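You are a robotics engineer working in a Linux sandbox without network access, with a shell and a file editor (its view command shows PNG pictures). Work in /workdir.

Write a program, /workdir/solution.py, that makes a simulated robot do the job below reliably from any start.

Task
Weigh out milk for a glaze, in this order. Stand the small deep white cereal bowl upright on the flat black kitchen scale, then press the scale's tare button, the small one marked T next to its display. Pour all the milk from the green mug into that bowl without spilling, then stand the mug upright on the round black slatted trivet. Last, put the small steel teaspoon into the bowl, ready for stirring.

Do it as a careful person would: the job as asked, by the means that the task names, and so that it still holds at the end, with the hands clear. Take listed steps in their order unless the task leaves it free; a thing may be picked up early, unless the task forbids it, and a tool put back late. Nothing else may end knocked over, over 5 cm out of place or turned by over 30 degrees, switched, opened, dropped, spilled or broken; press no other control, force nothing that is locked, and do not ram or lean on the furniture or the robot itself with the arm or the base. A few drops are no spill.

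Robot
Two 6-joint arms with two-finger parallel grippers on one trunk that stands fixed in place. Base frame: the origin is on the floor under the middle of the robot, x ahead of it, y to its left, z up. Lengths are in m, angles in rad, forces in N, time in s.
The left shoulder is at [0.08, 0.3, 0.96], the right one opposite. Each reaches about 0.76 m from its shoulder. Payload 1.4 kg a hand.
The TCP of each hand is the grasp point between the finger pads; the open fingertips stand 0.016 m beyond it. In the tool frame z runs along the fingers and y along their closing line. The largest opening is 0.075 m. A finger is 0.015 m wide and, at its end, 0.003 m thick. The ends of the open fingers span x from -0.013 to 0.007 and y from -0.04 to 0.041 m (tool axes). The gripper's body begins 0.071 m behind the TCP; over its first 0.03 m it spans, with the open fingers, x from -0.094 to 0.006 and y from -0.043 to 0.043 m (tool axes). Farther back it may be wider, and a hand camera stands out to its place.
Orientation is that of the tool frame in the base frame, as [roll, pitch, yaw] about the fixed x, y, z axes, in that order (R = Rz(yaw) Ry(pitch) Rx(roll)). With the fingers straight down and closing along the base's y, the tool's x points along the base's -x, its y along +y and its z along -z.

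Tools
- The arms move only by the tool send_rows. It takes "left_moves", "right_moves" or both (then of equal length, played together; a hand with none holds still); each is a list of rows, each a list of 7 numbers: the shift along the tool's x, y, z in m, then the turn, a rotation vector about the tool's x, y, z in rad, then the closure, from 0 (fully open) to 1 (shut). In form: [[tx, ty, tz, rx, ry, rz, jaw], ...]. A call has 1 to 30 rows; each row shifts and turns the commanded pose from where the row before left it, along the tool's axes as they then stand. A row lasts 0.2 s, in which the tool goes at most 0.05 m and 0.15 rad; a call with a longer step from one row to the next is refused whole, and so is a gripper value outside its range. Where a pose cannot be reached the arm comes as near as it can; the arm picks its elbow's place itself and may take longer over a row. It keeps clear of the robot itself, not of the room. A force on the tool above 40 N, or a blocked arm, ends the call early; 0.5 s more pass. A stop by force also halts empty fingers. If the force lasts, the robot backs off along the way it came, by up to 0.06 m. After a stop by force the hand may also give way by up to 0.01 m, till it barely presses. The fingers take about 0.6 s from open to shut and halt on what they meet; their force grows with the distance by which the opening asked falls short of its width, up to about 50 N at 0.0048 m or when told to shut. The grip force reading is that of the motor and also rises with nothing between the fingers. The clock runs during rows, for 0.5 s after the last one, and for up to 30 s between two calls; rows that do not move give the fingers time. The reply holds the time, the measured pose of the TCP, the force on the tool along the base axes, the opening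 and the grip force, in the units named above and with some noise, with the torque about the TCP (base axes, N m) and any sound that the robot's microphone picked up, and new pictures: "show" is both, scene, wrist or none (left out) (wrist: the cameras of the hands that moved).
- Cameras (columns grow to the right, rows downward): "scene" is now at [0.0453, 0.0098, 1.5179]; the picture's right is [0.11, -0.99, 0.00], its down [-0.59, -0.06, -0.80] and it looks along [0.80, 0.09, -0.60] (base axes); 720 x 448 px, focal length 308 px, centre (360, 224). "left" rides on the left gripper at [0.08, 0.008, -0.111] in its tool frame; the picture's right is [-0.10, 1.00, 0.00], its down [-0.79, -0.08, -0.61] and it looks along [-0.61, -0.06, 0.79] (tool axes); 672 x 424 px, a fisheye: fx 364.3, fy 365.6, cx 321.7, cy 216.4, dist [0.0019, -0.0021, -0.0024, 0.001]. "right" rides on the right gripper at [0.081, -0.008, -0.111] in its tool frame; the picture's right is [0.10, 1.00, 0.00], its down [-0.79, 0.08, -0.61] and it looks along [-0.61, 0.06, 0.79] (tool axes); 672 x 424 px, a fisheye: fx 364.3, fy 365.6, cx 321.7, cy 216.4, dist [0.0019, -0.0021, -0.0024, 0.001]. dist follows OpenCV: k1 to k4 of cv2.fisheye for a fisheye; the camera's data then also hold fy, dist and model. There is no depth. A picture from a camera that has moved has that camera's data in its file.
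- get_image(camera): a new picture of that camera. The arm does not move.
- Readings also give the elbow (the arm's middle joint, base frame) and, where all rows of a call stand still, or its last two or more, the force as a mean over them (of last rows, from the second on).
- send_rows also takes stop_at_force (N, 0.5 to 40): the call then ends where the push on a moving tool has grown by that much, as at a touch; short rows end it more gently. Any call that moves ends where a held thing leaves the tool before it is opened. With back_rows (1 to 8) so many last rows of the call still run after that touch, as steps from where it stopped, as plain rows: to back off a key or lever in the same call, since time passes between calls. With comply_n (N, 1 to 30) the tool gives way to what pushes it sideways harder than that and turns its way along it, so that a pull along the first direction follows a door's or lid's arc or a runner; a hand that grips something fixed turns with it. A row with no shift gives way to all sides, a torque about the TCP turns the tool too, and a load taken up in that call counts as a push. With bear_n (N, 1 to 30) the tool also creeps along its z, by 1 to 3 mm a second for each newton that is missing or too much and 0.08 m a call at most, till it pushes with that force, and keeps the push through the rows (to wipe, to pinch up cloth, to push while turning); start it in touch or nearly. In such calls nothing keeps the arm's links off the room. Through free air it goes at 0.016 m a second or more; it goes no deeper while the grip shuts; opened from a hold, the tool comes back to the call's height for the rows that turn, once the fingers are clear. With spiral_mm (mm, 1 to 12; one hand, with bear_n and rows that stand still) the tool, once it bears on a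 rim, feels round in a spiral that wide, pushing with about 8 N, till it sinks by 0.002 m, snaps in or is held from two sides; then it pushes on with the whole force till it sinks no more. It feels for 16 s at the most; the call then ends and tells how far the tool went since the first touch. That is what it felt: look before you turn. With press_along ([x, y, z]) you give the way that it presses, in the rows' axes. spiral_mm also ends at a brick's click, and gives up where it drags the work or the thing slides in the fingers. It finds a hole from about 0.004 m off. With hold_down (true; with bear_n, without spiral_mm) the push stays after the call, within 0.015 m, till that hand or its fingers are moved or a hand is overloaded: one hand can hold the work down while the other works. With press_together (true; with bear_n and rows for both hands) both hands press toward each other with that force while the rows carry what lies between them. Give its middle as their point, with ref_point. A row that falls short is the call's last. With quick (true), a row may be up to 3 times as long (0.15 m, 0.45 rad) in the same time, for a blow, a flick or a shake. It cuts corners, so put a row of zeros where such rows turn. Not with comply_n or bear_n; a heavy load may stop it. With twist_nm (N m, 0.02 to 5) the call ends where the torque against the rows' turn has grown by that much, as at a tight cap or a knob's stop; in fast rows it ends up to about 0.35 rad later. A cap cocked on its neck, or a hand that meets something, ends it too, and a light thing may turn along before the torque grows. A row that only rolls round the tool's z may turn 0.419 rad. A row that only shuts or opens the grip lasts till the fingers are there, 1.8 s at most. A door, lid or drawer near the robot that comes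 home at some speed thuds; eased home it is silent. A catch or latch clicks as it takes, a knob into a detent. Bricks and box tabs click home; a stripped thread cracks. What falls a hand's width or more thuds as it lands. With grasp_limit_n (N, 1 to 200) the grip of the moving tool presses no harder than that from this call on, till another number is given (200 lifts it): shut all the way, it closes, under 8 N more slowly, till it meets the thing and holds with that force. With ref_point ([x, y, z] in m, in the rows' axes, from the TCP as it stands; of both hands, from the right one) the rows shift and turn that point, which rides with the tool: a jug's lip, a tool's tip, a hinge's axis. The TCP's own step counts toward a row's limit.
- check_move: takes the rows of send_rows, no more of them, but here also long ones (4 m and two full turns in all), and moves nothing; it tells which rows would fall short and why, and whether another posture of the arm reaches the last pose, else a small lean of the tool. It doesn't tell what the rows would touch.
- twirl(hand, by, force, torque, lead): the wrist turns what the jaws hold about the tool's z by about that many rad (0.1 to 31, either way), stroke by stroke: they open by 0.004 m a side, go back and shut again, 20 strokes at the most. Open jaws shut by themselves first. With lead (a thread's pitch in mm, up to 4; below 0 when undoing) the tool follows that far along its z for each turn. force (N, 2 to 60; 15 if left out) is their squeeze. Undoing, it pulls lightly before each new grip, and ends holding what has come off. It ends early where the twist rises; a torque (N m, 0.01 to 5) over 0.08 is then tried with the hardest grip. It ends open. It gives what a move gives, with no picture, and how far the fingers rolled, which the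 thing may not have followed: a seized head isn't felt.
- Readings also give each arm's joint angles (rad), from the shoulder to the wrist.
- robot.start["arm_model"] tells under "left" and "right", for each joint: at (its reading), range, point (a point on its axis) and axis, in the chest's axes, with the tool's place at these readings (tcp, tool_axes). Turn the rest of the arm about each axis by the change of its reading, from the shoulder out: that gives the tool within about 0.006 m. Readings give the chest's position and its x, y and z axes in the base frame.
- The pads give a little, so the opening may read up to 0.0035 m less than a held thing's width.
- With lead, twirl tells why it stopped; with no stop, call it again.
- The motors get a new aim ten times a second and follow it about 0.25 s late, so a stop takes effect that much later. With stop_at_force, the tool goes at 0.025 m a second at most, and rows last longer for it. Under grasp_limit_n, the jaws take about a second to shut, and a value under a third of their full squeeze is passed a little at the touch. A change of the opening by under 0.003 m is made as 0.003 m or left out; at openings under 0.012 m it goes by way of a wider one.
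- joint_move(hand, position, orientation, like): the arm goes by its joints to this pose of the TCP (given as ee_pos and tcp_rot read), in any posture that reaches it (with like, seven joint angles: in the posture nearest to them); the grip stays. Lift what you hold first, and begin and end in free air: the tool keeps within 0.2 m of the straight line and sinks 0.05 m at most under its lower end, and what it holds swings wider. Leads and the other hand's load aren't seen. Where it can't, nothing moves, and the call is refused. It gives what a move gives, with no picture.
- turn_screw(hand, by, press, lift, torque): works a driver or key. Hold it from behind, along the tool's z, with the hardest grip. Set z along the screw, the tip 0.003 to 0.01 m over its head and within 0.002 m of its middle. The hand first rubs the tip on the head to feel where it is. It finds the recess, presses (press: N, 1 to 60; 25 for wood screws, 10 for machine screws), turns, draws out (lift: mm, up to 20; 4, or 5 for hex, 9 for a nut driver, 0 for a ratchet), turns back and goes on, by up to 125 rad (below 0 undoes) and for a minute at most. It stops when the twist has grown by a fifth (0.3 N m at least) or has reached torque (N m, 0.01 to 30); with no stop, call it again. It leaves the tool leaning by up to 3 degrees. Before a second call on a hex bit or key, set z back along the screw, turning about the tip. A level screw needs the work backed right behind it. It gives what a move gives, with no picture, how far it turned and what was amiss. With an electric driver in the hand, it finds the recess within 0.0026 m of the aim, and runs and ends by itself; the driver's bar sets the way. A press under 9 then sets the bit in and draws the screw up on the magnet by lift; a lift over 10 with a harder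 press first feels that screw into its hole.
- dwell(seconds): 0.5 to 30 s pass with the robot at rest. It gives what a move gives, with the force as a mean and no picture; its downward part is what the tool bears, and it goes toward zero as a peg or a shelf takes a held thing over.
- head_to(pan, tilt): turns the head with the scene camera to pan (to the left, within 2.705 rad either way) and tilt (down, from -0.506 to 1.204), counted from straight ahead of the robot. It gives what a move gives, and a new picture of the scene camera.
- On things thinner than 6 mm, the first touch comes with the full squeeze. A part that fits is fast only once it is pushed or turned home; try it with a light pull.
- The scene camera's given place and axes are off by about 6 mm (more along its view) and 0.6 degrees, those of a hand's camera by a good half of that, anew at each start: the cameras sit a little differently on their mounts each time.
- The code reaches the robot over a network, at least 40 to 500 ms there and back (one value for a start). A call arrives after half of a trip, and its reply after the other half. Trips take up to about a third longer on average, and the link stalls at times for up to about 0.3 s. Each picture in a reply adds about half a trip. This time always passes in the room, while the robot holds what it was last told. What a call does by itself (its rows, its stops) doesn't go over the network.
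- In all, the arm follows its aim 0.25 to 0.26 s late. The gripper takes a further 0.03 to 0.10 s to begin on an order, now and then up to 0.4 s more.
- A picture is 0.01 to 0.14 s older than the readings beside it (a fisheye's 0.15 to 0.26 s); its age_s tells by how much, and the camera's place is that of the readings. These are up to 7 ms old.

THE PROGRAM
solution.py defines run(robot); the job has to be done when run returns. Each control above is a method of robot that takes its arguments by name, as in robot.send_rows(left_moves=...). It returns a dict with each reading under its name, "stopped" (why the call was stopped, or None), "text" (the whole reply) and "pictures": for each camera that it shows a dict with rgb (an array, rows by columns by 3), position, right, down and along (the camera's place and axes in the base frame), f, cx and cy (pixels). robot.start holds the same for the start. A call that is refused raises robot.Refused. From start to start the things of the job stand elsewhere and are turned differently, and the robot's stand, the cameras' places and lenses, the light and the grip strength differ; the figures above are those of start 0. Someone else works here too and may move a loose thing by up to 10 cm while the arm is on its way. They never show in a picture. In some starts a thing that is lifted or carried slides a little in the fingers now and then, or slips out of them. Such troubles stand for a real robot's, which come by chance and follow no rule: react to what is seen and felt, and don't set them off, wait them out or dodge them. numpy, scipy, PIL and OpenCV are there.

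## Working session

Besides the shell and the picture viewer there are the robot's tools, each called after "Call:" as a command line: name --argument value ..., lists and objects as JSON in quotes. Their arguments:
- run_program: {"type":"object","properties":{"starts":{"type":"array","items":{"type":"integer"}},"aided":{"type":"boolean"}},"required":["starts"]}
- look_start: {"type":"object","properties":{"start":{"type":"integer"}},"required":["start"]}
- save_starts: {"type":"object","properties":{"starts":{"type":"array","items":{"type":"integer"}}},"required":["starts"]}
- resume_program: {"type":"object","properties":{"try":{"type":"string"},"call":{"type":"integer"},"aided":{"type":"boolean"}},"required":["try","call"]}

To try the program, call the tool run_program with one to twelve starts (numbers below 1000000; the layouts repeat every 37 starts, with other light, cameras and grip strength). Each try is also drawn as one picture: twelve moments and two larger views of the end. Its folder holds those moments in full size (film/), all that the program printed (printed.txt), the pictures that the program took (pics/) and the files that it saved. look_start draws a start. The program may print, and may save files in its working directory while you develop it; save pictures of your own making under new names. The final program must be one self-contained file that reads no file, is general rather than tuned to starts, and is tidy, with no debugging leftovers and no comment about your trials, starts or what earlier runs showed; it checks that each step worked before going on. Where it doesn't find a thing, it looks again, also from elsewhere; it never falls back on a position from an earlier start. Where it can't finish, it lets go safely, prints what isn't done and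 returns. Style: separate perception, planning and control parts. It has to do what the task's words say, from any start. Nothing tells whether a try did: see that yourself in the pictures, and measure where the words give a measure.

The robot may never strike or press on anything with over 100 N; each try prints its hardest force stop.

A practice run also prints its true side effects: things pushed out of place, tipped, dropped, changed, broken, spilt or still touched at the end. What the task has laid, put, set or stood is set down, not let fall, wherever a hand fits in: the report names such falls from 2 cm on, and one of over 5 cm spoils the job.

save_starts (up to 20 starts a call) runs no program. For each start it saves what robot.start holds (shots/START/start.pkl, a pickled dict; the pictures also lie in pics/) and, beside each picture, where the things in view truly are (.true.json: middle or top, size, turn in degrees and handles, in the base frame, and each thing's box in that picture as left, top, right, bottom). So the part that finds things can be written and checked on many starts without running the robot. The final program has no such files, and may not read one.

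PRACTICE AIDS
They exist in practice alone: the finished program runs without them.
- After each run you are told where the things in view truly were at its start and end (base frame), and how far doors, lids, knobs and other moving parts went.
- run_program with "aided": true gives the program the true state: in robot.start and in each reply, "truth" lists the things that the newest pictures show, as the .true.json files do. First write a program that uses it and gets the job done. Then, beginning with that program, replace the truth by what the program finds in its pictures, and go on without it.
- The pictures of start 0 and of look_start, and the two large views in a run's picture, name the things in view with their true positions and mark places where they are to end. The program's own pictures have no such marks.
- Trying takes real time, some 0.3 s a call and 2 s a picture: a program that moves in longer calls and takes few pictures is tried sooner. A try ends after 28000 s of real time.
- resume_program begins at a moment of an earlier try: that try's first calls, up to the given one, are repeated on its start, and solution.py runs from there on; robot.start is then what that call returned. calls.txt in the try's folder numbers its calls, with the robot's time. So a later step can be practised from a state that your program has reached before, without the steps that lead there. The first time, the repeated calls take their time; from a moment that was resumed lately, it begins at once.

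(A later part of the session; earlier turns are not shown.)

```bash
cd /workdir; cat src/e_ctl.py
```

```text
# ======================================================================================
# Control
# ======================================================================================

class Link:
    """The robot, with its newest readings, the sounds heard so far, and the way that each arm has last swung."""

    def __init__(self, robot):
        self.robot, self.reply, self.sounds = robot, robot.start, []
        self.swung, self.halted = dict.fromkeys(SIDES, 0.0), False

    def call(self, tool, **arguments):
        try:
            reply = getattr(self.robot, tool)(**arguments)
        except self.robot.Refused as refusal:
            self.halted = True
            raise Setback(f"{tool} was refused: {refusal}") from refusal
        self.sounds.append(reply.get("heard") or "")
        before, self.reply = self.reply, {**self.reply, **reply}
        for side in SIDES:
            swing = read_joints(self.reply, side)[0] - read_joints(before, side)[0]
            self.swung[side] = np.clip(self.swung[side] + swing / 0.005, -1, 1)
        if reply.get("stopped"):
            self.halted = True
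            raise Setback(f"{tool} was stopped: {reply['stopped']}")


class Arm:
    """Moves one hand through true poses. The joints are soft and stick, so the command leads the
    aim by the friction, by the sag under a load, and by whatever else the readings show."""

    FRICTION = rad([0.15, 0.8, 0.65, 0.5, 0.33, 0.33])
    SOFTNESS = 1 / np.array([80, 80, 80, 10, 10, 10])
    BENDING = np.array([0, -0.5, 1, -0.5, 0, 0])
    LEAST_BEND = 0.24
    ROW_TIME = 0.2
    HEAVY, LANDING = 2.5, 0.008

    def __init__(self, side, link, belief):
        self.side, self.link, self.belief = side, link, belief
        self.plan = Planner(side, belief)
        self.kinematics = self.plan.kinematics
        self.closure, self.opened = 0.0, FULL_OPENING
        self.weight, self.weight_at = 0.0, np.zeros(3)
        self.catch_up()

    def catch_up(self):
        """Start from the readings, as after a stop: the command is then where the joints would be without load."""
        self.aim = self.kinematics.solve(read_pose(self.link.reply, self.side))[0]
        self.weight = max(self.weight, 0.0)
        self.command = self.kinematics.pose(self.aim - self.weight * self.sag(self.aim))
        self.lead, self.bias = np.zeros(6), np.zeros(6)
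        self.parked = False

    def lose_load(self):
        """Go on without a load that has left the fingers: the hand has then risen to its command."""
        self.aim, self.weight = self.kinematics.solve(self.command)[0], 0.0
        self.lead, self.bias = np.zeros(6), np.zeros(6)

    def anchor(self):
        """Give the present command outright, so that rows again start from a known one."""
        self.link.call("joint_move", hand=self.side, position=self.command.p.tolist(),
                       orientation=Rotation.from_matrix(self.command.R).as_euler("xyz").tolist())

    @property
    def opening(self):
        return self.link.reply[self.side + "_opening"]

    @property
    def pose(self):
        """Where the hand truly is."""
        return self.belief.hand(self.side)

    @property
    def aimed(self):
        """Where the hand is meant to be."""
        return self.plan.pose_at(self.aim)

    def sag(self, q):
        """How far the joints give for each newton that the hand carries."""
        lever = self.kinematics.pose(q).R @ self.weight_at
        return self.SOFTNESS * (self.kinematics.jacobian(q).T @ np.r_[np.cross(lever, -UP), -UP])

    def weigh(self):
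        """The load on the hand, reckoned from how far the joints hang from their aim. How the elbow
        is bent is left out, since that hardly moves the hand when the arm is stretched."""
        patterns = np.column_stack([self.sag(self.aim), self.BENDING]) / self.FRICTION[:, None]
        hang = (read_joints(self.link.reply, self.side) - self.aim - self.bias) / self.FRICTION
        return float(np.clip(self.weight + np.linalg.lstsq(patterns, hang, rcond=None)[0][0], 2.2, 5.5))

    def rows_through(self, path, weight=None, rows_each=1):
        """Rows along a path of joint angles, over which the load made up for changes to `weight`."""
        rows = []
        weights = np.linspace(self.weight, self.weight if weight is None else weight, len(path) + 1)[1:]
        for q, self.weight in zip(path, weights):
            self.lead = np.clip(self.lead + 3 * (q - self.aim), -self.FRICTION, self.FRICTION)
            self.bias *= np.exp(-norm(q - self.aim) / 0.5)
            self.aim = q
            motors = q + self.lead + self.bias - self.weight * self.sag(q)
            motors += max(self.kinematics.straight + self.LEAST_BEND - motors[2], 0) * self.BENDING
            motors = np.clip(motors, *(self.kinematics.limits + [0.01, -0.01]).T)
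            origin, goal = self.command, self.kinematics.pose(motors)
            twist = origin.twist_to(goal)
            count = rows_each + int(max(norm(twist[:3]) / 0.145, norm(twist[3:]) / 0.048))
            for k in range(1, count + 1):
                target = origin.toward(goal, k / count)
                step = self.command.inverse() @ target
                rows.append([*step.p.tolist(), *turn_of(step.R).tolist(), self.closure])
                self.command = target
        return rows

    def send(self, rows, **options):
        for first in range(0, len(rows), 30):
            self.link.call("send_rows", **{self.side + "_moves": rows[first:first + 30]}, **options)

    def follow(self, pose_at, speed, turn_rate, in_joints=False, weight=None):
        """Follow a path, given as a function of the share done, with a gentle start and end. A heavy load
        comes to rest from above: after a rise it hangs so far under the command that it passes for blocked."""
        weight = self.weight if weight is None else weight
        as_pose = self.kinematics.pose if in_joints else (lambda pose: pose)
        probes = [as_pose(pose_at(share)) for share in np.linspace(0, 1, 9)]
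        twists = np.array([a.twist_to(b) for a, b in zip(probes, probes[1:])])
        seconds = max(np.linalg.norm(twists[:, 3:], axis=1).sum() / speed,
                      np.linalg.norm(twists[:, :3], axis=1).sum() / turn_rate, abs(weight - self.weight) / 2.5)
        count = int(np.ceil(seconds / self.ROW_TIME)) + 1
        pace = np.minimum(np.minimum(np.arange(count) + 0.7, np.arange(count)[::-1] + 0.7), 3.0)
        shares = np.cumsum(pace) / pace.sum()
        path, landing = [pose_at(share) for share in shares], []
        if weight > self.HEAVY and path[-1].p[2] > probes[-3].p[2] - 0.002:
            landing = [path[-1].shifted(share * self.LANDING * UP) for share in (0.85, 0.55, 0.25, 0.0)]
            path = [pose.shifted(share * self.LANDING * UP) for pose, share in zip(path, shares)]
        if not in_joints:
            path, landing = ([self.plan.joints(self.plan.pulled_in(pose))[0] for pose in part] for part in (path, landing))
        self.parked = False
        self.send(self.rows_through(path, weight) + self.rows_through(landing))

    def line(self, goal, speed=0.07, turn_rate=0.4, weight=None):
        origin = self.aimed
        self.follow(lambda share: origin.toward(goal, share), speed, turn_rate, weight=weight)

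    def travel(self, goal, speed=0.17):
        """Go to a pose by the joints, round whatever stands in the way."""
        for stop in self.plan.route(self.aimed, goal, self.opening):
            origin, target = self.aim, self.plan.joints(stop)[0]
            self.follow(lambda share: origin + share * (target - origin), speed, 3.3 * speed, in_joints=True)

    def carry(self, goal):
        """Go to a pose along straight lines, which keep the load level."""
        for stop in self.plan.route(self.aimed, goal, self.opening, level=True):
            self.line(stop, weight=self.weigh())

    def settle(self, goal, tolerance=0.002):
        """Creep until the readings put the hand at the goal; each try may miss it by a little more."""
        goal = self.plan.pulled_in(goal)
        for allowed in tolerance * np.array([1.0, 1.3, 2.0, 2.5]):
            twist = self.pose.twist_to(goal)
            if norm(twist[3:]) < allowed and norm(twist[:3]) < 12 * allowed:
                break
            target = self.plan.joints(goal)[0]
            J = self.kinematics.jacobian(target) * np.array([0.15] * 3 + [1.0] * 3)[:, None]
            error = np.linalg.solve(J.T @ J + 0.015 ** 2 * np.eye(6), J.T @ np.r_[0.15 * twist[:3], twist[3:]])
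            reverse = (error * self.lead < 0) & (np.abs(error) > 0.003)
            self.bias = np.clip(self.bias + error - (target - self.aim), -self.FRICTION - 0.005, self.FRICTION + 0.005)
            self.lead = np.where(reverse, -0.4 * self.lead, self.lead)
            self.send(self.rows_through([target], rows_each=3))

    def expect_load(self, at):
        self.weight_at = self.aimed.inverse() @ at

    def bear(self, weight):
        """Where the hand is, take up a light load; below 0 the hand presses down."""
        self.line(self.aimed, weight=weight)

    def grip(self, opening, force=200):
        self.closure = float(np.clip(1 - opening / FULL_OPENING, 0, 1))
        self.send([[0.0] * 6 + [self.closure]] * 2, grasp_limit_n=force)

    def open(self, opening):
        """Set the opening that the fingers come with, and go back to when they let go."""
        self.opened = opening
        self.grip(opening)

    def park(self):
        if not self.parked:
            self.travel(self.plan.parking())
            self.anchor()
            self.parked = True
```

```bash
cd /workdir; cat src/f_job.py
```

```text
# ======================================================================================
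# The job
# ======================================================================================

class Job:
    """The steps of the job. Each starts from what is seen and held, so it can be begun afresh."""

    TRIES = 8
    WORKPLACE = (0.42, 0.92, -0.55, 0.65)
    HEAD_POSES = ((0.05, 0.78), (0.35, 0.66), (-0.25, 0.66))
    HELD_BETWEEN = {"bowl": (0.003, 0.018), "mug": (0.007, 0.02), "spoon": (0.0006, 0.011)}
    LONGEST_SLIDE = 0.024
    POURING_RATE = rad(25)
    ZERO_WIDTH = 0.535

    def __init__(self, robot):
        self.link = Link(robot)
        self.belief = Belief(self.link)
        self.left, self.right = self.arms = [Arm(side, self.link, self.belief) for side in SIDES]
        self.taken_from = {}

    # ---- looking

    def snap(self, source):
        """Take a picture. Those of the hands come late, so the arm first has to be at rest for a while."""
        if source in SIDES:
            self.link.call("dwell", seconds=0.6)
        self.link.call("get_image", camera=source)
        return self.belief.take(source)

    def outlooks(self):
        """Pictures of the table from one place after another."""
        for pan, tilt in self.HEAD_POSES:
            self.link.call("head_to", pan=pan, tilt=tilt)
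            yield self.belief.take("scene")
        self.link.call("head_to", pan=self.HEAD_POSES[0][0], tilt=self.HEAD_POSES[0][1])
        for arm in self.arms:
            if not self.belief.carried(arm.side):
                arm.travel(tool_at(arm.kinematics.base + [0.34, -0.12 * arm.kinematics.sign, 0.1], 0.0, rad(68)))
                yield self.snap(arm.side)
                arm.park()

    def survey(self, *needed):
        """Look over the table until the things that are needed have been seen. Whatever has been
        moved is searched for near its last place first."""
        belief, seen = self.belief, set(self.belief.carrier)
        for picture in self.outlooks():
            supports = belief.update(picture)
            for name in (*OUTLINED, "spoon"):
                if name in seen or (supports.get(name) or 0) >= belief.SUPPORTED:
                    seen.add(name)
                elif name in needed or supports.get(name) is not None:
                    near = [region_round(belief.thing(name).p, 0.14)] if belief.knows(name) else []
                    if any(belief.locate(picture, name, region) for region in near + [self.WORKPLACE]):
                        seen.add(name)
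            if seen.issuperset(needed):
                return
        raise Setback("cannot find the " + " and the ".join(sorted(set(needed) - seen)))

    def look(self, arm, *needed, fingers=False):
        """Correct the belief by a picture from the hand, and by one from the head if it holds something.
        A thing that is needed and has been moved is searched for; if it has gone far, plans are void."""
        belief, load = self.belief, self.belief.carried(arm.side)
        if load:
            self.check_hold(arm)
        pictures = [self.snap(arm.side)]
        if fingers:
            belief.fit_fingers(pictures[0])
        supports = [belief.update(pictures[0])]
        if load and needed:
            pictures.append(self.snap("scene"))
            supports.append(belief.update(pictures[1]))
        for name in needed:
            shown, place = [support[name] for support in supports if support[name] is not None], belief.thing(name).p
            if shown and max(shown) < belief.SUPPORTED:
                found = any(belief.locate(picture, name, region_round(place, 0.12)) for picture in pictures)
                if not found or norm(belief.thing(name).p - place) > 0.025:
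                    raise Setback(f"the {name} is not where it was")
        return pictures[0]

    def view(self, arm, name, pitch, swing=0, roll=0, point=(0, 0, 0)):
        """Look at a point of a thing from close by (angles in degrees)."""
        arm.travel(arm.plan.viewpoint(self.belief.thing(name) @ point, rad(pitch), rad(swing), rad(roll)))
        return self.look(arm, name, fingers=True)

    def scale_shows_zero(self, arm):
        """Read the display with a free hand's camera, and take that hand away again."""
        for pitch, swing, roll in ((68, 0, 0), (50, -15, 60), (50, 15, -60)):
            width = display_width(self.belief, self.view(arm, "scale", pitch, swing, roll, DISPLAY_AT))
            if width is not None:
                arm.park()
                return width < self.ZERO_WIDTH
        raise Setback("cannot read the scale's display")

    def spoon_lies_in_bowl(self):
        arm = self.left
        shows = any(steel_in_bowl(self.belief, self.view(arm, "bowl", *outlook, point=(0, 0, 0.05))) > 0.008
                    for outlook in ((50, -20, 70), (50, 20, -70)))
        arm.park()
        return shows

    def find_handle(self, arm):
        """Look at the mug from several sides until it is plain where its handle points."""
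        votes = 0
        for count, outlook in enumerate(((45, 30, -75), (45, -30, 75), (55, 0, 0), (35, 50, -75), (35, -50, 75))):
            votes = votes + handle_votes(self.belief, self.view(arm, "mug", *outlook, point=(0, 0, 0.04)))
            if count and handle_yaw(votes) is not None:
                return self.belief.turn_to("mug", handle_yaw(votes))
        raise Setback("cannot see the mug's handle")

    def stands_on(self, name, base, within):
        pose = self.belief.thing(name)
        offset = pose.p - self.belief.thing(base).p
        return name in self.belief.resting() and pose.tilt < rad(8) and norm(offset[:2]) < within and offset[2] > 0.01

    # ---- handling

    def holds(self, arm):
        load = self.belief.carried(arm.side)
        return load is not None and self.HELD_BETWEEN[load][0] < arm.opening < self.HELD_BETWEEN[load][1]

    def holds_well(self, arm):
        return self.holds(arm) and self.belief.slide(self.belief.carried(arm.side)) < self.LONGEST_SLIDE

    def check_hold(self, arm):
        if not self.holds(arm):
            raise Setback(f"the {self.belief.carried(arm.side)} is not in the fingers")

    def reach_for(self, arm, name, grasp, opening):
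        """Bring the fingers round a thing, by a grasp that is given in the thing's frame, and half shut them."""
        def goal(share):
            return stood_off(self.belief.thing(name) @ grasp, share)

        arm.open(opening)
        arm.travel(goal(1.0))
        arm.settle(goal(1.0), 0.005)
        self.look(arm, name)
        arm.line(goal(0.22), speed=0.04)
        arm.settle(goal(0.22))
        self.look(arm, name)
        arm.line(goal(0.0), speed=0.015)
        arm.settle(goal(0.0), 0.0015)
        for share in (0.67, 0.45):
            arm.grip(share * opening)

    def lift(self, arm, name, weight):
        """Shut the fingers on a thing and raise it a little."""
        self.taken_from[name] = pose = self.belief.thing(name)
        arm.grip(0.0)
        self.belief.put(name, pose, arm.side)
        self.check_hold(arm)
        arm.expect_load(pose.p + 0.04 * UP)
        raised = arm.plan.pulled_in(arm.aimed.shifted(0.035 * UP), LOADED_SLACK if weight else 0.005)
        arm.line(raised, speed=0.025, weight=weight)
        self.check_hold(arm)

    def set_down(self, arm, name, spot, *base):
        """Stand the held thing on a spot, which is given as a function of the belief."""
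        self.look(arm, *base)
        arm.carry(plan_set_down(arm.plan, name, spot()).shifted(0.02 * UP))
        self.look(arm, *base)
        goal = plan_set_down(arm.plan, name, spot())
        arm.line(goal.shifted(0.008 * UP), speed=0.03)
        arm.line(goal.shifted(-0.003 * UP), speed=0.015)
        self.let_go(arm)
        self.withdraw(arm)

    def put_back(self, arm):
        load = self.belief.carried(arm.side)
        self.set_down(arm, load, lambda: self.taken_from[load].p)

    def let_go(self, arm):
        """Hand the load over to what lies under it, and open the fingers."""
        load = self.belief.carried(arm.side)
        if load:
            pose = self.belief.thing(load)
            self.belief.put(load, upright(np.r_[pose.p[:2], self.belief.height_under(pose.p)], pose.yaw))
        if arm.weight:
            arm.bear(0.0)
        arm.grip(arm.opened)

    def withdraw(self, arm):
        arm.line(stood_off(arm.aimed), speed=0.03)
        arm.park()
        arm.open(FULL_OPENING)

    def turn_mug(self, arm):
        """Pinch the mug's wall and turn it on the table, with most of its weight taken off."""
        pinch, goal = plan_mug_turn(arm.plan)
        self.reach_for(arm, "mug", pinch, MUG_OPENING)
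        mug, hand = self.belief.thing("mug"), arm.aimed
        arm.grip(0.0, force=35)
        if arm.opening > 0.002:
            arm.expect_load(mug.p + 0.04 * UP)
            arm.bear(2.3)
            arm.follow(lambda share: mug.toward(goal, share) @ mug.inverse() @ hand, 0.035, 0.28)
        self.belief.put("mug", goal if arm.opening > 0.002 else mug)
        self.let_go(arm)
        arm.line(stood_off(arm.aimed), speed=0.03)

    def take_mug(self):
        """Take the mug by its handle, after turning it as often as that asks."""
        arm = self.right
        for _ in range(7):
            self.find_handle(arm)
            mug = self.belief.thing("mug")
            grasp = plan_handle_grasp(arm.plan, mug)
            if grasp:
                self.reach_for(arm, "mug", grasp, MUG_OPENING)
                if self.belief.locate(self.snap(arm.side), "mug", region_round(mug.p, 0.05)):
                    self.belief.turn_to("mug", azimuth(arm.pose.p - self.belief.thing("mug").p))
                return self.lift(arm, "mug", 3.7)
            self.turn_mug(arm)
        raise Setback("the mug's handle does not come round")

    # ---- the steps

    def stand_bowl(self):
        arm = self.left
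        if not self.holds(arm):
            self.survey(*OUTLINED, "spoon")
            if self.stands_on("bowl", "scale", 0.045):
                return
            self.view(arm, "scale", 60)
            self.view(arm, "bowl", 65, -15, -50)
            self.reach_for(arm, "bowl", plan_bowl_grasp(arm.plan, bowl_spot(self.belief)), BOWL_OPENING)
            self.lift(arm, "bowl", 3.0)
        self.set_down(arm, "bowl", lambda: bowl_spot(self.belief), "scale")
        self.survey("bowl", "scale")
        if not self.stands_on("bowl", "scale", 0.045):
            raise Setback("the bowl does not stand on the scale")

    def press_tare(self):
        side, press = plan_press([arm.plan for arm in self.arms])
        arm = self.arms[SIDES.index(side)]

        def above(height):
            return (self.belief.thing("scale") @ press).shifted(height * UP)

        self.view(arm, "scale", 55, 0, -60, DISPLAY_AT)
        arm.open(0.0)
        arm.travel(stood_off(above(0.01), 0.7))
        self.look(arm, "scale")
        arm.line(above(0.012), speed=0.03)
        arm.settle(above(0.012))
        self.look(arm, "scale")
        arm.settle(above(0.01))
        self.link.sounds.clear()
        arm.line(above(-0.003), speed=0.02)
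        arm.expect_load(arm.aimed @ FINGERTIP)
        for force in (1.5, 3.0, 4.5):
            if not any("click" in sound for sound in self.link.sounds):
                arm.bear(-force)
        arm.line(stood_off(above(0.003)), speed=0.03, weight=0.0)
        if not self.scale_shows_zero(arm):
            raise Setback("the scale does not show zero")
        arm.open(FULL_OPENING)

    def pour_milk(self):
        arm = self.right
        if self.holds(arm) and not self.holds_well(arm):
            self.put_back(arm)
        if not self.holds(arm):
            self.survey("bowl", "mug")
            self.take_mug()

        def check_grasp(*needed):
            self.look(arm, *needed)
            if not self.holds_well(arm):
                raise Setback("the mug has slid too far in the fingers")

        def tip(start, end, turn_rate, poured=0.0):
            arm.follow(lambda share: pour.pose(start + share * (end - start)), 0.15 * turn_rate + 0.01, turn_rate,
                       weight=arm.weigh() - poured)

        check_grasp("bowl")
        pour = Pour(arm.plan, self.belief.in_hand("mug"))
        arm.carry(pour.pose(0.0))
        check_grasp("bowl")
        for start, end in ((0.0, Pour.READY / 2), (Pour.READY / 2, Pour.READY)):
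            tip(start, end, 0.25)
            check_grasp("bowl")
        # A slow trickle would run down the outside of the mug, so the milk goes out in one sweep.
        tip(Pour.READY, Pour.TOP, self.POURING_RATE, poured=0.6)
        self.link.call("dwell", seconds=3.0)
        self.look(arm)
        emptied = self.belief.thing("mug").tilt > rad(105)
        tip(Pour.TOP, 0.0, 0.5)
        arm.carry(plan_set_down(arm.plan, "mug", self.taken_from["mug"].p).shifted(0.025 * UP))
        if self.scale_shows_zero(self.left) or not emptied:
            raise Setback("the milk has not all gone into the bowl")

    def stand_mug(self):
        arm = self.right
        if not self.holds(arm):
            self.survey("mug", "trivet")
            if self.stands_on("mug", "trivet", 0.04):
                return
            self.take_mug()
        self.set_down(arm, "mug", lambda: self.belief.thing("trivet") @ (TRIVET_H * UP), "trivet")
        self.survey("mug", "trivet")
        if not self.stands_on("mug", "trivet", 0.04):
            raise Setback("the mug does not stand on the trivet")

    def take_spoon(self):
        """Take the spoon by its neck, which arches clear of the table."""
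        arm, belief = self.left, self.belief
        self.survey("spoon", "bowl")
        for outlook in spoon_outlooks(arm.plan):
            arm.travel(outlook)
            if belief.locate(self.look(arm, fingers=True), "spoon", region_round(belief.thing("spoon").p, 0.075)):
                break
        else:
            raise Setback("the spoon is not where it was")
        grasp = belief.thing("spoon") @ plan_spoon_grasp(arm.plan)
        arm.open(SPOON_OPENING)
        for height, speed in ((0.022, 0.05), (0.01, 0.015), (0.002, 0.015)):
            arm.line(grasp.shifted(height * UP), speed)
            arm.settle(grasp.shifted(height * UP))
        self.lift(arm, "spoon", 0.0)

    def lay_spoon(self):
        arm = self.left
        if not self.holds(arm):
            if "spoon" in self.taken_from and self.spoon_lies_in_bowl():
                return
            self.take_spoon()
        rest = plan_spoon_rest(arm.plan)

        def above(height):
            return (self.belief.thing("bowl") @ rest).shifted(height * UP)

        arm.travel(above(0.075), speed=0.1)
        self.look(arm, "bowl")
        arm.line(above(0.028), speed=0.04)
        arm.settle(above(0.028), 0.003)
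        self.look(arm, "bowl")
        arm.line(above(0.0), speed=0.02)
        arm.open(SPOON_RELEASE)
        self.belief.forget("spoon")
        arm.line(arm.aimed.shifted(-0.04 * arm.aimed.R[:, 2]), speed=0.02)
        if not self.spoon_lies_in_bowl():
            raise Setback("the spoon does not lie in the bowl")

    # ---- going through with it

    def recover(self):
        """Raise full hands a little, take empty ones out of the way, and see how things now stand."""
        halted, self.link.halted = self.link.halted, False
        for arm in self.arms:
            if self.belief.carried(arm.side) and arm.weight and not self.holds(arm):
                arm.lose_load()
            if halted:
                arm.catch_up()
        for arm in self.arms:
            if self.holds(arm) and halted:
                arm.line(arm.aimed.shifted(0.025 * UP), speed=0.03)
                arm.anchor()
            elif not self.holds(arm) and not arm.parked:
                self.let_go(arm)
                self.withdraw(arm)
        self.survey()

    def attempt(self, step):
        """Try a step until it has worked; returns whether it has."""
        for count in range(self.TRIES):
            try:
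                if count:
                    self.recover()
                step()
                return True
            except Setback as setback:
                print(f"Setback: {setback}.")
        return False

    def put_all_back(self):
        for arm in filter(self.holds, self.arms):
            self.put_back(arm)

    def put_all_down(self):
        """Lower whatever is still held onto what lies under it, and take the hands away."""
        for arm in filter(self.holds, self.arms):
            load = self.belief.carried(arm.side)
            gap = self.belief.gaps(thing_spheres(load, self.belief.thing(load))[:, :3]).min()
            arm.line(arm.aimed.shifted(-max(gap, 0.0) * UP), speed=0.02)
            self.let_go(arm)
        self.recover()

    def begin(self):
        for arm in self.arms:
            arm.park()

    def do(self):
        steps = [("move the arms out of view", self.begin),
                 ("stand the bowl on the scale", self.stand_bowl),
                 ("press tare", self.press_tare),
                 ("pour the milk into the bowl", self.pour_milk),
                 ("stand the mug on the trivet", self.stand_mug),
                 ("put the teaspoon into the bowl", self.lay_spoon)]
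        while steps and self.attempt(steps[0][1]):
            steps.pop(0)
        if steps:
            self.attempt(self.recover)
            self.attempt(self.put_all_back)
            self.attempt(self.put_all_down)
            print("Not done: " + "; ".join(name for name, _ in steps) + ".")


def run(robot):
    Job(robot).do()
```

```bash
cd /workdir; cat src/b_see.py
```

```text
# ======================================================================================
# Perception
# ======================================================================================

class Camera:
    """A pinhole or fisheye camera; the pose's axes are right, down and along."""

    def __init__(self, data, pose=None):
        self.data = data
        if pose is None:
            u, _, vt = np.linalg.svd(np.column_stack([data["right"], data["down"], data["along"]]))
            pose = Pose(data["position"], u @ vt)
        self.pose = pose
        self.focal = np.array([data["f"], data.get("fy", data["f"])])
        self.fisheye = data.get("model") == "fisheye"
        self.centre = np.array([data["cx"], data["cy"]]) - (0.0 if self.fisheye else 0.5)

    def at(self, pose):
        return Camera(self.data, pose)

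    def project(self, points):
        v = (points - self.pose.p) @ self.pose.R
        if not self.fisheye:
            return v[..., :2] / np.maximum(v[..., 2:], 0.02) * self.focal + self.centre
        r = np.maximum(np.hypot(v[..., 0], v[..., 1]), 1e-9)
        angle = np.arctan2(r, v[..., 2])
        bent = angle * np.polyval([*self.data["dist"][::-1], 1.0], np.minimum(angle, 1.3) ** 2)
        return v[..., :2] * (bent / r)[..., None] * self.focal + self.centre

    def pixels_per_metre(self, points):
        return self.focal[0] / np.linalg.norm(points - self.pose.p, axis=-1)


def sample(image, pixels, border=cv2.BORDER_REPLICATE):
    grid = np.ascontiguousarray(pixels, np.float32).reshape(-1, pixels.shape[-2], 2)
    values = cv2.remap(image, grid, None, cv2.INTER_LINEAR, borderMode=border)
    return values.reshape(pixels.shape[:-1] + image.shape[2:])


class Picture:
    """A picture, with maps in which each kind of thing stands out from the wooden top."""

    def __init__(self, data, source):
        self.source = source
        self.camera = self.nominal = Camera(data)
        self.rgb = cv2.GaussianBlur(data["rgb"].astype(np.float32), (0, 0), 0.8)
        red, green, blue = cv2.split(np.log(self.rgb + 12))
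        self.maps = {"grey": blue - 1.15 * red, "dark": -0.6 * red, "white": 1.5 * blue - red,
                     "green": 2 * green - 2.3 * red, "bright": 0.6 * green, "steel": blue - 1.65 * red,
                     "glaze": np.minimum(green - red + 0.1, green - blue - 0.2)}
        self.free = np.ones(red.shape, np.float32)

    def hide(self, hulls):
        """Leave out of account what lies within these point sets (in pixels)."""
        covered = np.zeros(self.free.shape, np.uint8)
        for pixels in hulls:
            cv2.fillConvexPoly(covered, cv2.convexHull(np.clip(pixels, -3000, 3000).astype(np.int32)), 1)
        self.free = 1.0 - cv2.dilate(covered, np.ones((7, 7), np.uint8)).astype(np.float32)

    def sees(self, pixels):
        return sample(self.free, pixels, cv2.BORDER_CONSTANT) > 0.99

    def values(self, kind, points):
        """A map's values at points in the base frame, and whether they are in view."""
        pixels = self.camera.project(points)
        return sample(self.maps[kind], pixels), self.sees(pixels)

    def contrast(self, kind, pixels, normals, gap):
        """How much more of this kind the inside of each outline point shows than the outside."""
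        inner, outer = pixels - gap * normals, pixels + gap * normals
        step = sample(self.maps[kind], inner) - sample(self.maps[kind], outer)
        return np.clip(step, -0.6, 0.6) * (self.sees(inner) & self.sees(outer))

    def edges(self, kind, pixels, normals, reach):
        """Along each normal, the distance to the best edge within `reach` pixels, and whether there is one."""
        offsets = np.arange(-reach - 4, reach + 4.01, 0.5)
        line = pixels[:, None] + normals[:, None] * offsets[:, None]
        values, seen = sample(self.maps[kind], line), self.sees(line)
        steps = (values[:, 4:-12] - values[:, 12:-4]) * (seen[:, 4:-12] & seen[:, 12:-4])
        offsets = offsets[8:-8]
        best = np.argmax(steps * (1 - 0.3 * (offsets / reach) ** 2), axis=1)
        rows = np.arange(len(pixels))
        colours = sample(self.rgb, line)[rows[:, None], best[:, None] + np.arange(2, 15)]
        span = colours[:, 0] - colours[:, -1]
        mix = np.einsum("nkc,nc->nk", colours - colours[:, -1:], span) / (np.sum(span ** 2, 1)[:, None] + 1e-6)
        return offsets[best] + 0.5 * (np.clip(mix, 0, 1).sum(1) - 6.5), steps[rows, best] > 0.15


class Outline:
    """A closed curve on a thing, the kind of map that is high inside it, and how far the visible
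    edge lies outside it (for the middle line of a round bar)."""

    def __init__(self, points, kind, swell=0.0, used=None):
        self.points, self.kind, self.swell = points, kind, swell
        self.used = np.ones(len(points), bool) if used is None else used

    def seen(self, camera, points):
        """Pixels and outward normals, given the curve's points in the base frame."""
        pixels = camera.project(points)
        along = np.roll(pixels, -1, axis=-2) - np.roll(pixels, 1, axis=-2)
        normals = along[..., ::-1] * [1, -1] / (np.linalg.norm(along, axis=-1, keepdims=True) + 1e-9)
        outward = np.sum(normals * (pixels - pixels.mean(-2, keepdims=True)), axis=(-1, -2), keepdims=True)
        normals = normals * np.sign(outward)
        return pixels + normals * self.swell * camera.pixels_per_metre(points)[..., None], normals


def outlines(name, eye):
    """The outlines of a thing in its own frame, as they show from `eye` (in that frame).
    Level outlines are left out where they are seen too nearly edge on."""
    if name == "mug":
        facing = azimuth(eye)
        half = np.arccos(MUG_R / max(norm(eye[:2]), 1.05 * MUG_R))
        foot = arc(MUG_R - 0.003, 0.002, facing - half, facing + half, 21)
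        wall = arc(MUG_R, 0.008, facing - half, facing + half, 2)
        rim = arc(MUG_R + 0.0003, MUG_H, facing + half, facing - half, 21)
        return [Outline(spread(np.vstack([foot, wall[1:], rim, wall[:1]]), 72), "green")]
    if name == "bowl":
        rim = Outline(circle(BOWL_R - 0.002, BOWL_H - 0.0005, 64), "white", 0.002)
        return [rim] if eye[2] - BOWL_H > 0.14 * norm(eye[:2]) else []
    if eye[2] - SCALE_H < 0.25 * norm(eye[:2]):
        return []
    if name == "trivet":
        return [Outline(circle(TRIVET_R - 0.004, TRIVET_H - 0.0035, 64), "grey", 0.004)]
    plate = rounded_rectangle(SCALE_W - 0.002, SCALE_D - 0.002, 0.019, SCALE_H - 0.001)
    display = rounded_rectangle(DISPLAY_W, DISPLAY_D, 0.0005, 0.0) + DISPLAY_AT
    return [Outline(spread(plate, 80), "grey", 0.001), Outline(spread(display, 28), "bright")]


def finger_outlines(opening):
    """The fingers as their own camera sees them, in tool axes."""
    loop = spread(FINGER_EDGE, 44) + [0, opening / 2, 0]
    return [Outline(loop * [1, sign, 1], "dark", used=loop[:, 2] > -0.042) for sign in (1, -1)]


def placed(points, places, yaws):
    """Copies of a set of points, one for each upright pose."""
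    c, s = np.cos(yaws)[:, None], np.sin(yaws)[:, None]
    x, y, z = points.T
    return places[:, None] + np.stack([c * x - s * y, s * x + c * y, z + 0 * c], axis=-1)


def table_grid(region, step):
    """Points on the table within a region (x from, x to, y from, y to), as rows and columns."""
    xs, ys = np.arange(region[0], region[1], step), np.arange(region[2], region[3], step)
    return np.stack(np.meshgrid(xs, ys, [TABLE_Z], indexing="ij"), axis=-1)[:, :, 0]


def both_ways(reach, step):
    return step * np.arange(-int(reach / step), int(reach / step) + 1)


def region_round(p, reach):
    return p[0] - reach, p[0] + reach, p[1] - reach, p[1] + reach


class Belief:
    """A Kalman filter over where the things are and how far the cameras and hands lie from where
    they are read. Every picture corrects all of it, by the edges of the things in view."""

    RESTING = np.array([1e-4, 1e-4, 1e-4, 0.02, 0.02, 2e-4])
    LEANING = np.array([0.2, 0.2, 1e-4, 0.02, 0.02, 0.005])
    HELD = np.array([0.1, 0.1, 0.1, 0.005, 0.005, 0.005])
    OFFSETS = np.array([0.005, 0.008, 0.008, 0.036, 0.02, 0.042])
    FLEX, PLAY = np.array([0.015, 0.015, 0.06]), 0.003
    TOOL = np.array([0.005] * 3 + [0.003] * 3)
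    DRIFT = np.array([0.004] * 3 + [0.0013] * 3)
    SUPPORTED = 0.5

    def __init__(self, link):
        self.link = link
        self.kinematics = {side: Kinematics(link.reply, side) for side in SIDES}
        self.home_jacobians = {side: arm.jacobian(arm.home) for side, arm in self.kinematics.items()}
        spreads = {"scene": [0.011] * 3 + [0.007] * 3}
        for side in SIDES:
            spreads[side] = np.r_[self.OFFSETS, self.FLEX, self.PLAY, self.TOOL]
            spreads[side + " drift"] = self.DRIFT
            spreads[side + " camera"] = [0.007] * 3 + [0.004] * 3
        spreads.update({name: self.RESTING for name in (*OUTLINED, "spoon")})
        ends = np.cumsum([len(s) for s in spreads.values()])
        self.block = {name: slice(end - len(s), end) for (name, s), end in zip(spreads.items(), ends)}
        self.mean = np.zeros(ends[-1])
        self.cov = np.diag(np.concatenate(list(spreads.values())) ** 2)
        self.anchor, self.carrier, self.last_joints = {}, {}, {}

    # ---- the hands

    def drift_kept(self, side, q):
        """The share of the hand's unexplained error at the last picture that still holds at q."""
        last = self.last_joints.get(side)
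        return 0.0 if last is None else np.exp(-norm(q - last) ** 2 / 0.6)

    def hand_errors(self, side, q, R):
        """The matrix that takes the state to the twist from a hand's reading to its true pose: offsets of
        the joints, their flex, play in the first one, offsets of the tool, and a drift. At the arm's
        home the wrist's offsets only turn the hand."""
        J = self.kinematics[side].jacobian(q)
        offsets, matrix = J.copy(), np.zeros((6, len(self.mean)))
        offsets[3:, 3:] -= self.home_jacobians[side][3:, 3:]
        matrix[:, self.block[side]] = np.hstack([offsets, -J[:, 1:4] * J[5, 1:4], J[:, :1] * self.link.swung[side],
                                                 np.kron(np.eye(2), R)])
        matrix[:, self.block[side + " drift"]] = np.eye(6) * self.drift_kept(side, q)
        return matrix

    def present_errors(self, side):
        return self.hand_errors(side, read_joints(self.link.reply, side), read_pose(self.link.reply, side).R)

    def hand(self, side):
        return read_pose(self.link.reply, side).twisted(self.present_errors(side) @ self.mean)

    def camera(self, picture):
        """The true camera of a picture, and how its twist depends on the state: by way of
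        its mount, and by way of the hand that carries it."""
        side, pose = picture.source, picture.nominal.pose
        by_mount, by_hand = np.zeros((2, 6, len(self.mean)))
        by_mount[:, self.block["scene" if side == "scene" else side + " camera"]] = np.kron(np.eye(2), pose.R)
        pose = pose.twisted(by_mount @ self.mean)
        if side != "scene":
            read = read_pose(self.link.reply, side)
            pose = self.hand(side) @ read.inverse() @ pose
            by_hand = self.present_errors(side)
            by_hand[3:] += np.cross(by_hand[:3].T, pose.p - read.p).T
        return picture.nominal.at(pose), by_mount, by_hand

    # ---- the things

    def knows(self, name):
        return name in self.anchor

    def resting(self):
        return [name for name in self.anchor if name not in self.carrier]

    def carried(self, side):
        return next((name for name, carrier in self.carrier.items() if carrier == side), None)

    def in_hand(self, name):
        """A held thing's pose in tool axes."""
        return Pose(np.zeros(3)).twisted(self.mean[self.block[name]]) @ self.anchor[name]

    def slide(self, name):
        """How far the middle of a held thing has moved in the fingers since they shut on it."""
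        middle = 0.04 * UP
        return norm(self.in_hand(name) @ middle - self.anchor[name] @ middle)

    def thing(self, name):
        if name in self.carrier:
            return self.hand(self.carrier[name]) @ self.in_hand(name)
        return self.anchor[name].twisted(self.mean[self.block[name]])

    def thing_errors(self, name):
        """How a thing's twist depends on the state, and the point about which it turns."""
        if name not in self.carrier:
            return np.eye(len(self.mean))[self.block[name]], self.thing(name).p
        hand, matrix = self.hand(self.carrier[name]), self.present_errors(self.carrier[name])
        matrix[:, self.block[name]] = np.kron(np.eye(2), hand.R)
        return matrix, hand.p

    def put(self, name, pose, carrier=None):
        """Start a thing's estimate afresh: standing, leaning or in a hand."""
        block = self.block[name]
        spreads = self.LEANING if pose.tilt > 0.01 else self.RESTING + [0, 0, 0.2 * (name == "scale"), 0, 0, 0]
        self.forget(name)
        if carrier:
            self.carrier[name], pose, spreads = carrier, self.hand(carrier).inverse() @ pose, self.HELD
        self.anchor[name] = pose
        self.mean[block] = self.cov[block, :] = self.cov[:, block] = 0
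        self.cov[block, block] = np.diag(spreads ** 2)

    def forget(self, name):
        self.anchor.pop(name, None)
        self.carrier.pop(name, None)

    def turn_to(self, name, yaw):
        self.anchor[name] = self.anchor[name] @ upright(np.zeros(3), yaw - self.thing(name).yaw)

    def height_under(self, p):
        """The height of what a thing at p would stand on."""
        for name, height in (("scale", SCALE_H), ("trivet", TRIVET_H)):
            if self.knows(name) and distance_to(name, self.thing(name), np.r_[p[:2], TABLE_Z + height / 2]) < 0:
                return TABLE_Z + height
        return TABLE_Z

    def gaps(self, points, ignore=()):
        """How far points lie from the table and from the things on it."""
        gaps = np.ones(points.shape[:-1]) if "table" in ignore else points[..., 2] - TABLE_Z
        for name in self.resting():
            for part in {name, "handle" if name == "mug" else name} - set(ignore):
                gaps = np.minimum(gaps, distance_to(part, self.thing(name), points))
        return gaps

    def unhidden(self, points, eye, names, behind=0.0):
        """Whether the line of sight to each point, drawn on behind it, misses these things."""
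        toward = (eye - points) / np.linalg.norm(eye - points, axis=-1, keepdims=True)
        rays = points[..., None, :] + np.arange(-behind, 0.2, 0.006)[:, None] * toward[..., None, :]
        clear = np.ones(points.shape[:-1], bool)
        for name in filter(self.knows, names):
            clear &= distance_to(name, self.thing(name), rays).min(-1) > 0.003
        return clear

    # ---- taking in a picture

    def take(self, source):
        """The newest picture of a camera, with the robot's own parts masked."""
        picture = Picture(self.link.reply["pictures"][source], source)
        for side in SIDES:
            q, block = read_joints(self.link.reply, side), self.block[side + " drift"]
            kept = self.drift_kept(side, q)
            self.mean[block] *= kept
            self.cov[block, :] *= kept
            self.cov[:, block] *= kept
            self.cov[block, block] += np.diag((1.02 - kept ** 2) * self.DRIFT ** 2)
            self.last_joints[side] = q
        self.mask_robot(picture)
        return picture

    def mask_robot(self, picture):
        picture.camera = camera = self.camera(picture)[0]
        ball = np.vstack([np.eye(3), -np.eye(3)])
        finger = np.vstack([spread(FINGER_EDGE, 40), [[0.004, 0.027, -0.054], [0.004, 0.026, -0.07]]])
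        body = np.array(list(product((-0.094, 0.006), (-0.06, 0.06), (-0.066, -0.085))))
        parts = []
        for side in SIDES if picture.source == "scene" else [picture.source]:
            hand, shift = self.hand(side), [0, self.link.reply[side + "_opening"] / 2, 0]
            parts += [hand @ ((finger + shift) * [1, sign, 1]) for sign in (1, -1)] + [hand @ body]
            if picture.source == "scene":
                joints = self.kinematics[side].chain(read_joints(self.link.reply, side))[0]
                joints = np.vstack([joints, hand @ [[-0.044, 0, -0.1], [0.085, 0, -0.115]]])
                parts += [np.vstack([a + r * ball, b + r * ball])
                          for a, b, r in zip(joints, joints[1:], (0.06, 0.06, 0.055, 0.045, 0.022))]
        picture.hide([camera.project(part) for part in parts])

    def curves(self, picture, name):
        """A thing's outlines, or the fingers', each with its points in the base frame."""
        if name == "fingers":
            hand = self.hand(picture.source)
            return [(o, hand @ o.points) for o in finger_outlines(self.link.reply[picture.source + "_opening"])]
        pose = self.thing(name)
        return [(o, pose @ o.points) for o in outlines(name, pose.inverse() @ picture.camera.pose.p)]

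    def measure(self, picture, name, reach):
        """Edge misfits (in standard deviations) with their gradients, and the number of points in view."""
        camera, by_mount, by_hand = self.camera(picture)
        picture.camera = camera
        misfits, gradients, in_view = [np.zeros(0)], [np.zeros((0, len(self.mean)))], 0
        for outline, points in self.curves(picture, name):
            pixels, normals = outline.seen(camera, points)
            offsets, found = picture.edges(outline.kind, pixels, normals, reach)
            visible = outline.used & picture.sees(pixels - 3 * normals) & picture.sees(pixels + 3 * normals)
            visible &= self.unhidden(points, camera.pose.p, {"bowl", "mug"} - {name})
            in_view += visible.sum()
            keep = found & visible
            if not keep.any():
                continue
            points, normals = points[keep], normals[keep]
            moves = camera.project(points + 1e-5 * np.eye(3)[:, None]) - camera.project(points)
            g = np.einsum("knc,nc->nk", moves, normals) / 1e-5
            rows = -np.hstack([np.cross(points - camera.pose.p, g), g])
            if name == "fingers":
                rows, model_error = rows @ by_mount, 0.0002
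            else:
                by_thing, pivot = self.thing_errors(name)
                rows = rows @ (by_mount + by_hand) + np.hstack([np.cross(points - pivot, g), g]) @ by_thing
                model_error = 0.0006
            deviation = np.hypot(0.5, model_error * camera.pixels_per_metre(points))
            misfits.append(offsets[keep] / deviation)
            gradients.append(rows / deviation[:, None])
        return np.concatenate(misfits), np.vstack(gradients), in_view

    def support(self, picture, name):
        """The share of a thing's visible outline that lies on edges, or None if too little is in view."""
        misfits, _, in_view = self.measure(picture, name, 3)
        return np.sum(np.abs(misfits) < 2) / in_view if in_view >= 20 else None

    def align(self, picture, names, by, block):
        """Turn the camera, by way of one block of the state, until the outlines lie near their edges."""
        camera, variances = picture.camera, np.diag(by @ self.cov @ by.T)
        pans = both_ways(min(2.5 * np.sqrt(variances[:3].sum() / 3 + variances[3:].sum() / 0.06), 0.17), 0.01)
        rolls = both_ways(1.8 * np.sqrt(variances[:3].sum()), 0.04)
        turns = np.array(sorted(product(pans, pans, rolls), key=norm)) @ camera.pose.R.T
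        scores = np.zeros(len(turns))
        for name in names:
            for outline, points in self.curves(picture, name):
                pixels, normals = outline.seen(camera, points)
                moved = camera.project(points - np.cross(turns[:, None], points - camera.pose.p))
                scores += picture.contrast(outline.kind, pixels + moved - camera.project(points), normals, 4) @ outline.used
        self.mean[block] += np.linalg.lstsq(by[:, block], np.r_[turns[np.argmax(scores)], 0, 0, 0], rcond=None)[0]

    def fit(self, picture, names, reaches=(10, 6, 3, 3), align=None):
        """One filter update from the edges of these things. Those that do not lie where they were
        believed to are left out; returns the support of each."""
        prior, information = self.mean.copy(), np.linalg.inv(self.cov)
        supports, names = {}, list(names)
        while names:
            if align:
                self.align(picture, names, *align)
            for reach in reaches:
                parts = [self.measure(picture, name, reach) for name in names]
                misfit, H = np.concatenate([p[0] for p in parts]), np.vstack([p[1] for p in parts])
                step = np.zeros(len(prior))
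                for width in (reach, reach / 2, reach / 3):
                    weight = 0.2 / (1 + ((misfit - H @ step) / width) ** 2)
                    normal = information + H.T @ (H * weight[:, None])
                    step = np.linalg.solve(normal, H.T @ (weight * misfit) - information @ (self.mean - prior))
                self.mean += step
            supports.update({name: self.support(picture, name) for name in names})
            worst = min(names, key=lambda name: -1 if supports[name] is None else supports[name])
            if (supports[worst] or 0) >= self.SUPPORTED:
                self.cov = np.linalg.inv(normal)
                self.cov = (self.cov + self.cov.T) / 2
                break
            names = [name for name in names if name != worst and supports[name] is not None]
            self.mean = prior.copy()
            picture.camera = self.camera(picture)[0]
        picture.camera = self.camera(picture)[0]
        return supports

    def fit_fingers(self, picture):
        """Learn how a hand's camera sits on its mount from the fingers in its picture."""
        picture.hide([])
        self.fit(picture, ["fingers"], align=(self.camera(picture)[1], self.block[picture.source + " camera"]))
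        self.mask_robot(picture)

    def likeliest_slide(self, picture, name):
        """The twist in the plane of the finger pads by which a held thing's outlines show best."""
        hand, camera = self.hand(self.carrier[name]), picture.camera
        shifts = np.arange(-0.021, 0.022, 0.007)
        slides = [np.array([0, pivot, 0, x, 0, z]) for pivot, x, z in product(rad(range(-48, 49, 8)), shifts, shifts)]

        def score(slide):
            pose = hand @ Pose(np.zeros(3)).twisted(self.mean[self.block[name]] + slide) @ self.anchor[name]
            return sum(picture.contrast(outline.kind, *outline.seen(camera, pose @ outline.points), gap).mean()
                       for outline, gap in product(outlines(name, pose.inverse() @ camera.pose.p), (8, 18)))

        return max(slides, key=score)

    def track(self, picture, name):
        """Fit a held thing where it was held, and if it shows badly there, also where it may have slid to."""
        self.cov[self.block[name], self.block[name]] += np.diag(self.HELD ** 2)
        mean, cov, outcomes = self.mean.copy(), self.cov.copy(), []
        for slid in (False, True):
            self.mean, self.cov = mean.copy(), cov.copy()
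            if slid:
                self.mean[self.block[name]] += self.likeliest_slide(picture, name)
            support = self.fit(picture, [name], (30, 18, 10, 6, 3, 3))[name]
            if not slid or (support or 0) > max(outcomes[0][0], self.SUPPORTED) + 0.1:
                outcomes.append((support, self.mean, self.cov))
            if support is None or support > 0.85:
                break
        support, self.mean, self.cov = outcomes[-1]
        picture.camera = self.camera(picture)[0]
        return support

    def update(self, picture):
        """Take in all things that a picture shows; returns the support of each. Of held things,
        only the mug shows well enough to be followed in the fingers."""
        held = ["mug"] if "mug" in self.carrier else []
        resting = [name for name in OUTLINED if name in self.resting()]
        if picture.source == "scene":
            return self.fit(picture, held + resting)
        supports = {name: self.track(picture, name) for name in held if self.carrier[name] == picture.source}
        by_hand = self.camera(picture)[2], self.block[picture.source + " drift"]
        return {**supports, **self.fit(picture, resting, (14, 10, 6, 3, 3), align=by_hand)}

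    # ---- finding a thing anew

    def search(self, picture, name, region):
        """The poses on the table, within a region, at which a thing's outlines show best."""
        camera, step = picture.camera, 0.012 if name == "scale" else 0.008
        places = table_grid(region, step).reshape(-1, 3)
        eyes = camera.pose.p - places
        gap = max(2.0, 0.7 * step * camera.pixels_per_metre(places.mean(0)))
        if name == "scale":
            yaws = np.outer(np.arange(0, 2 * np.pi, rad(10)), np.ones(len(places)))
        else:
            yaws = np.arctan2(eyes[:, 1], eyes[:, 0])[None]
        scores = np.zeros(yaws.shape)
        for outline in outlines(name, np.array([norm(eyes.mean(0)[:2]), 0, eyes[0, 2]])):
            kind = "dark" if name == "trivet" else outline.kind
            for score, yaw in zip(scores, yaws):
                points = placed(outline.points[::2], places, yaw)
                score += picture.contrast(kind, *outline.seen(camera, points), gap).sum(1)
        best, poses = scores.max(0), []
        for _ in range(3):
            k = np.argmax(best)
            poses.append(upright(places[k], yaws[np.argmax(scores[:, k]), k]))
            best = np.where(np.linalg.norm(places - places[k], axis=1) < 0.04, -np.inf, best)
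        return poses

    def stances(self, name, pose, eye):
        """The ways in which a thing may stand that shows at this pose on the table. A bowl or a mug
        may also stand on a flat thing, or lean on its edge."""
        if name not in ("bowl", "mug"):
            return [pose]
        rise = (eye - pose.p) / (eye - pose.p)[2]
        pose = upright(pose.p, self.thing(name).yaw) if self.knows(name) else pose
        raised = pose.shifted(SCALE_H * rise)
        uphill = sum(step * (self.height_under(pose.p + step) > TABLE_Z) for step in circle(0.07, 0, 24))
        leaning = [pose.turned(lean * np.cross(unit(uphill), UP), pose.p + 0.06 * UP).shifted(0.006 * rise)
                   for lean in rad([12, 25]) if norm(uphill) > 0.01]
        return [raised if self.height_under(raised.p) > TABLE_Z else pose, *leaning]

    def locate(self, picture, name, region):
        """Find a thing anew within a region. Nothing changes if it does not show there."""
        if name == "spoon":
            pose = find_spoon(self, picture, region)
            if pose:
                self.put(name, pose)
            return pose is not None
        before = best = self.mean, self.cov, self.anchor
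        least = self.SUPPORTED + 0.1
        for place in self.search(picture, name, region):
            for pose in self.stances(name, place, picture.camera.pose.p):
                self.mean, self.cov, self.anchor = (part.copy() for part in before)
                self.put(name, pose)
                support = (self.fit(picture, [name])[name] or 0) - 0.15 * (pose.tilt > 0.01)
                if support >= least:
                    least, best = support, (self.mean, self.cov, self.anchor)
            self.mean, self.cov, self.anchor = best
            picture.camera = self.camera(picture)[0]
            if best is not before:
                return True
        return False
```

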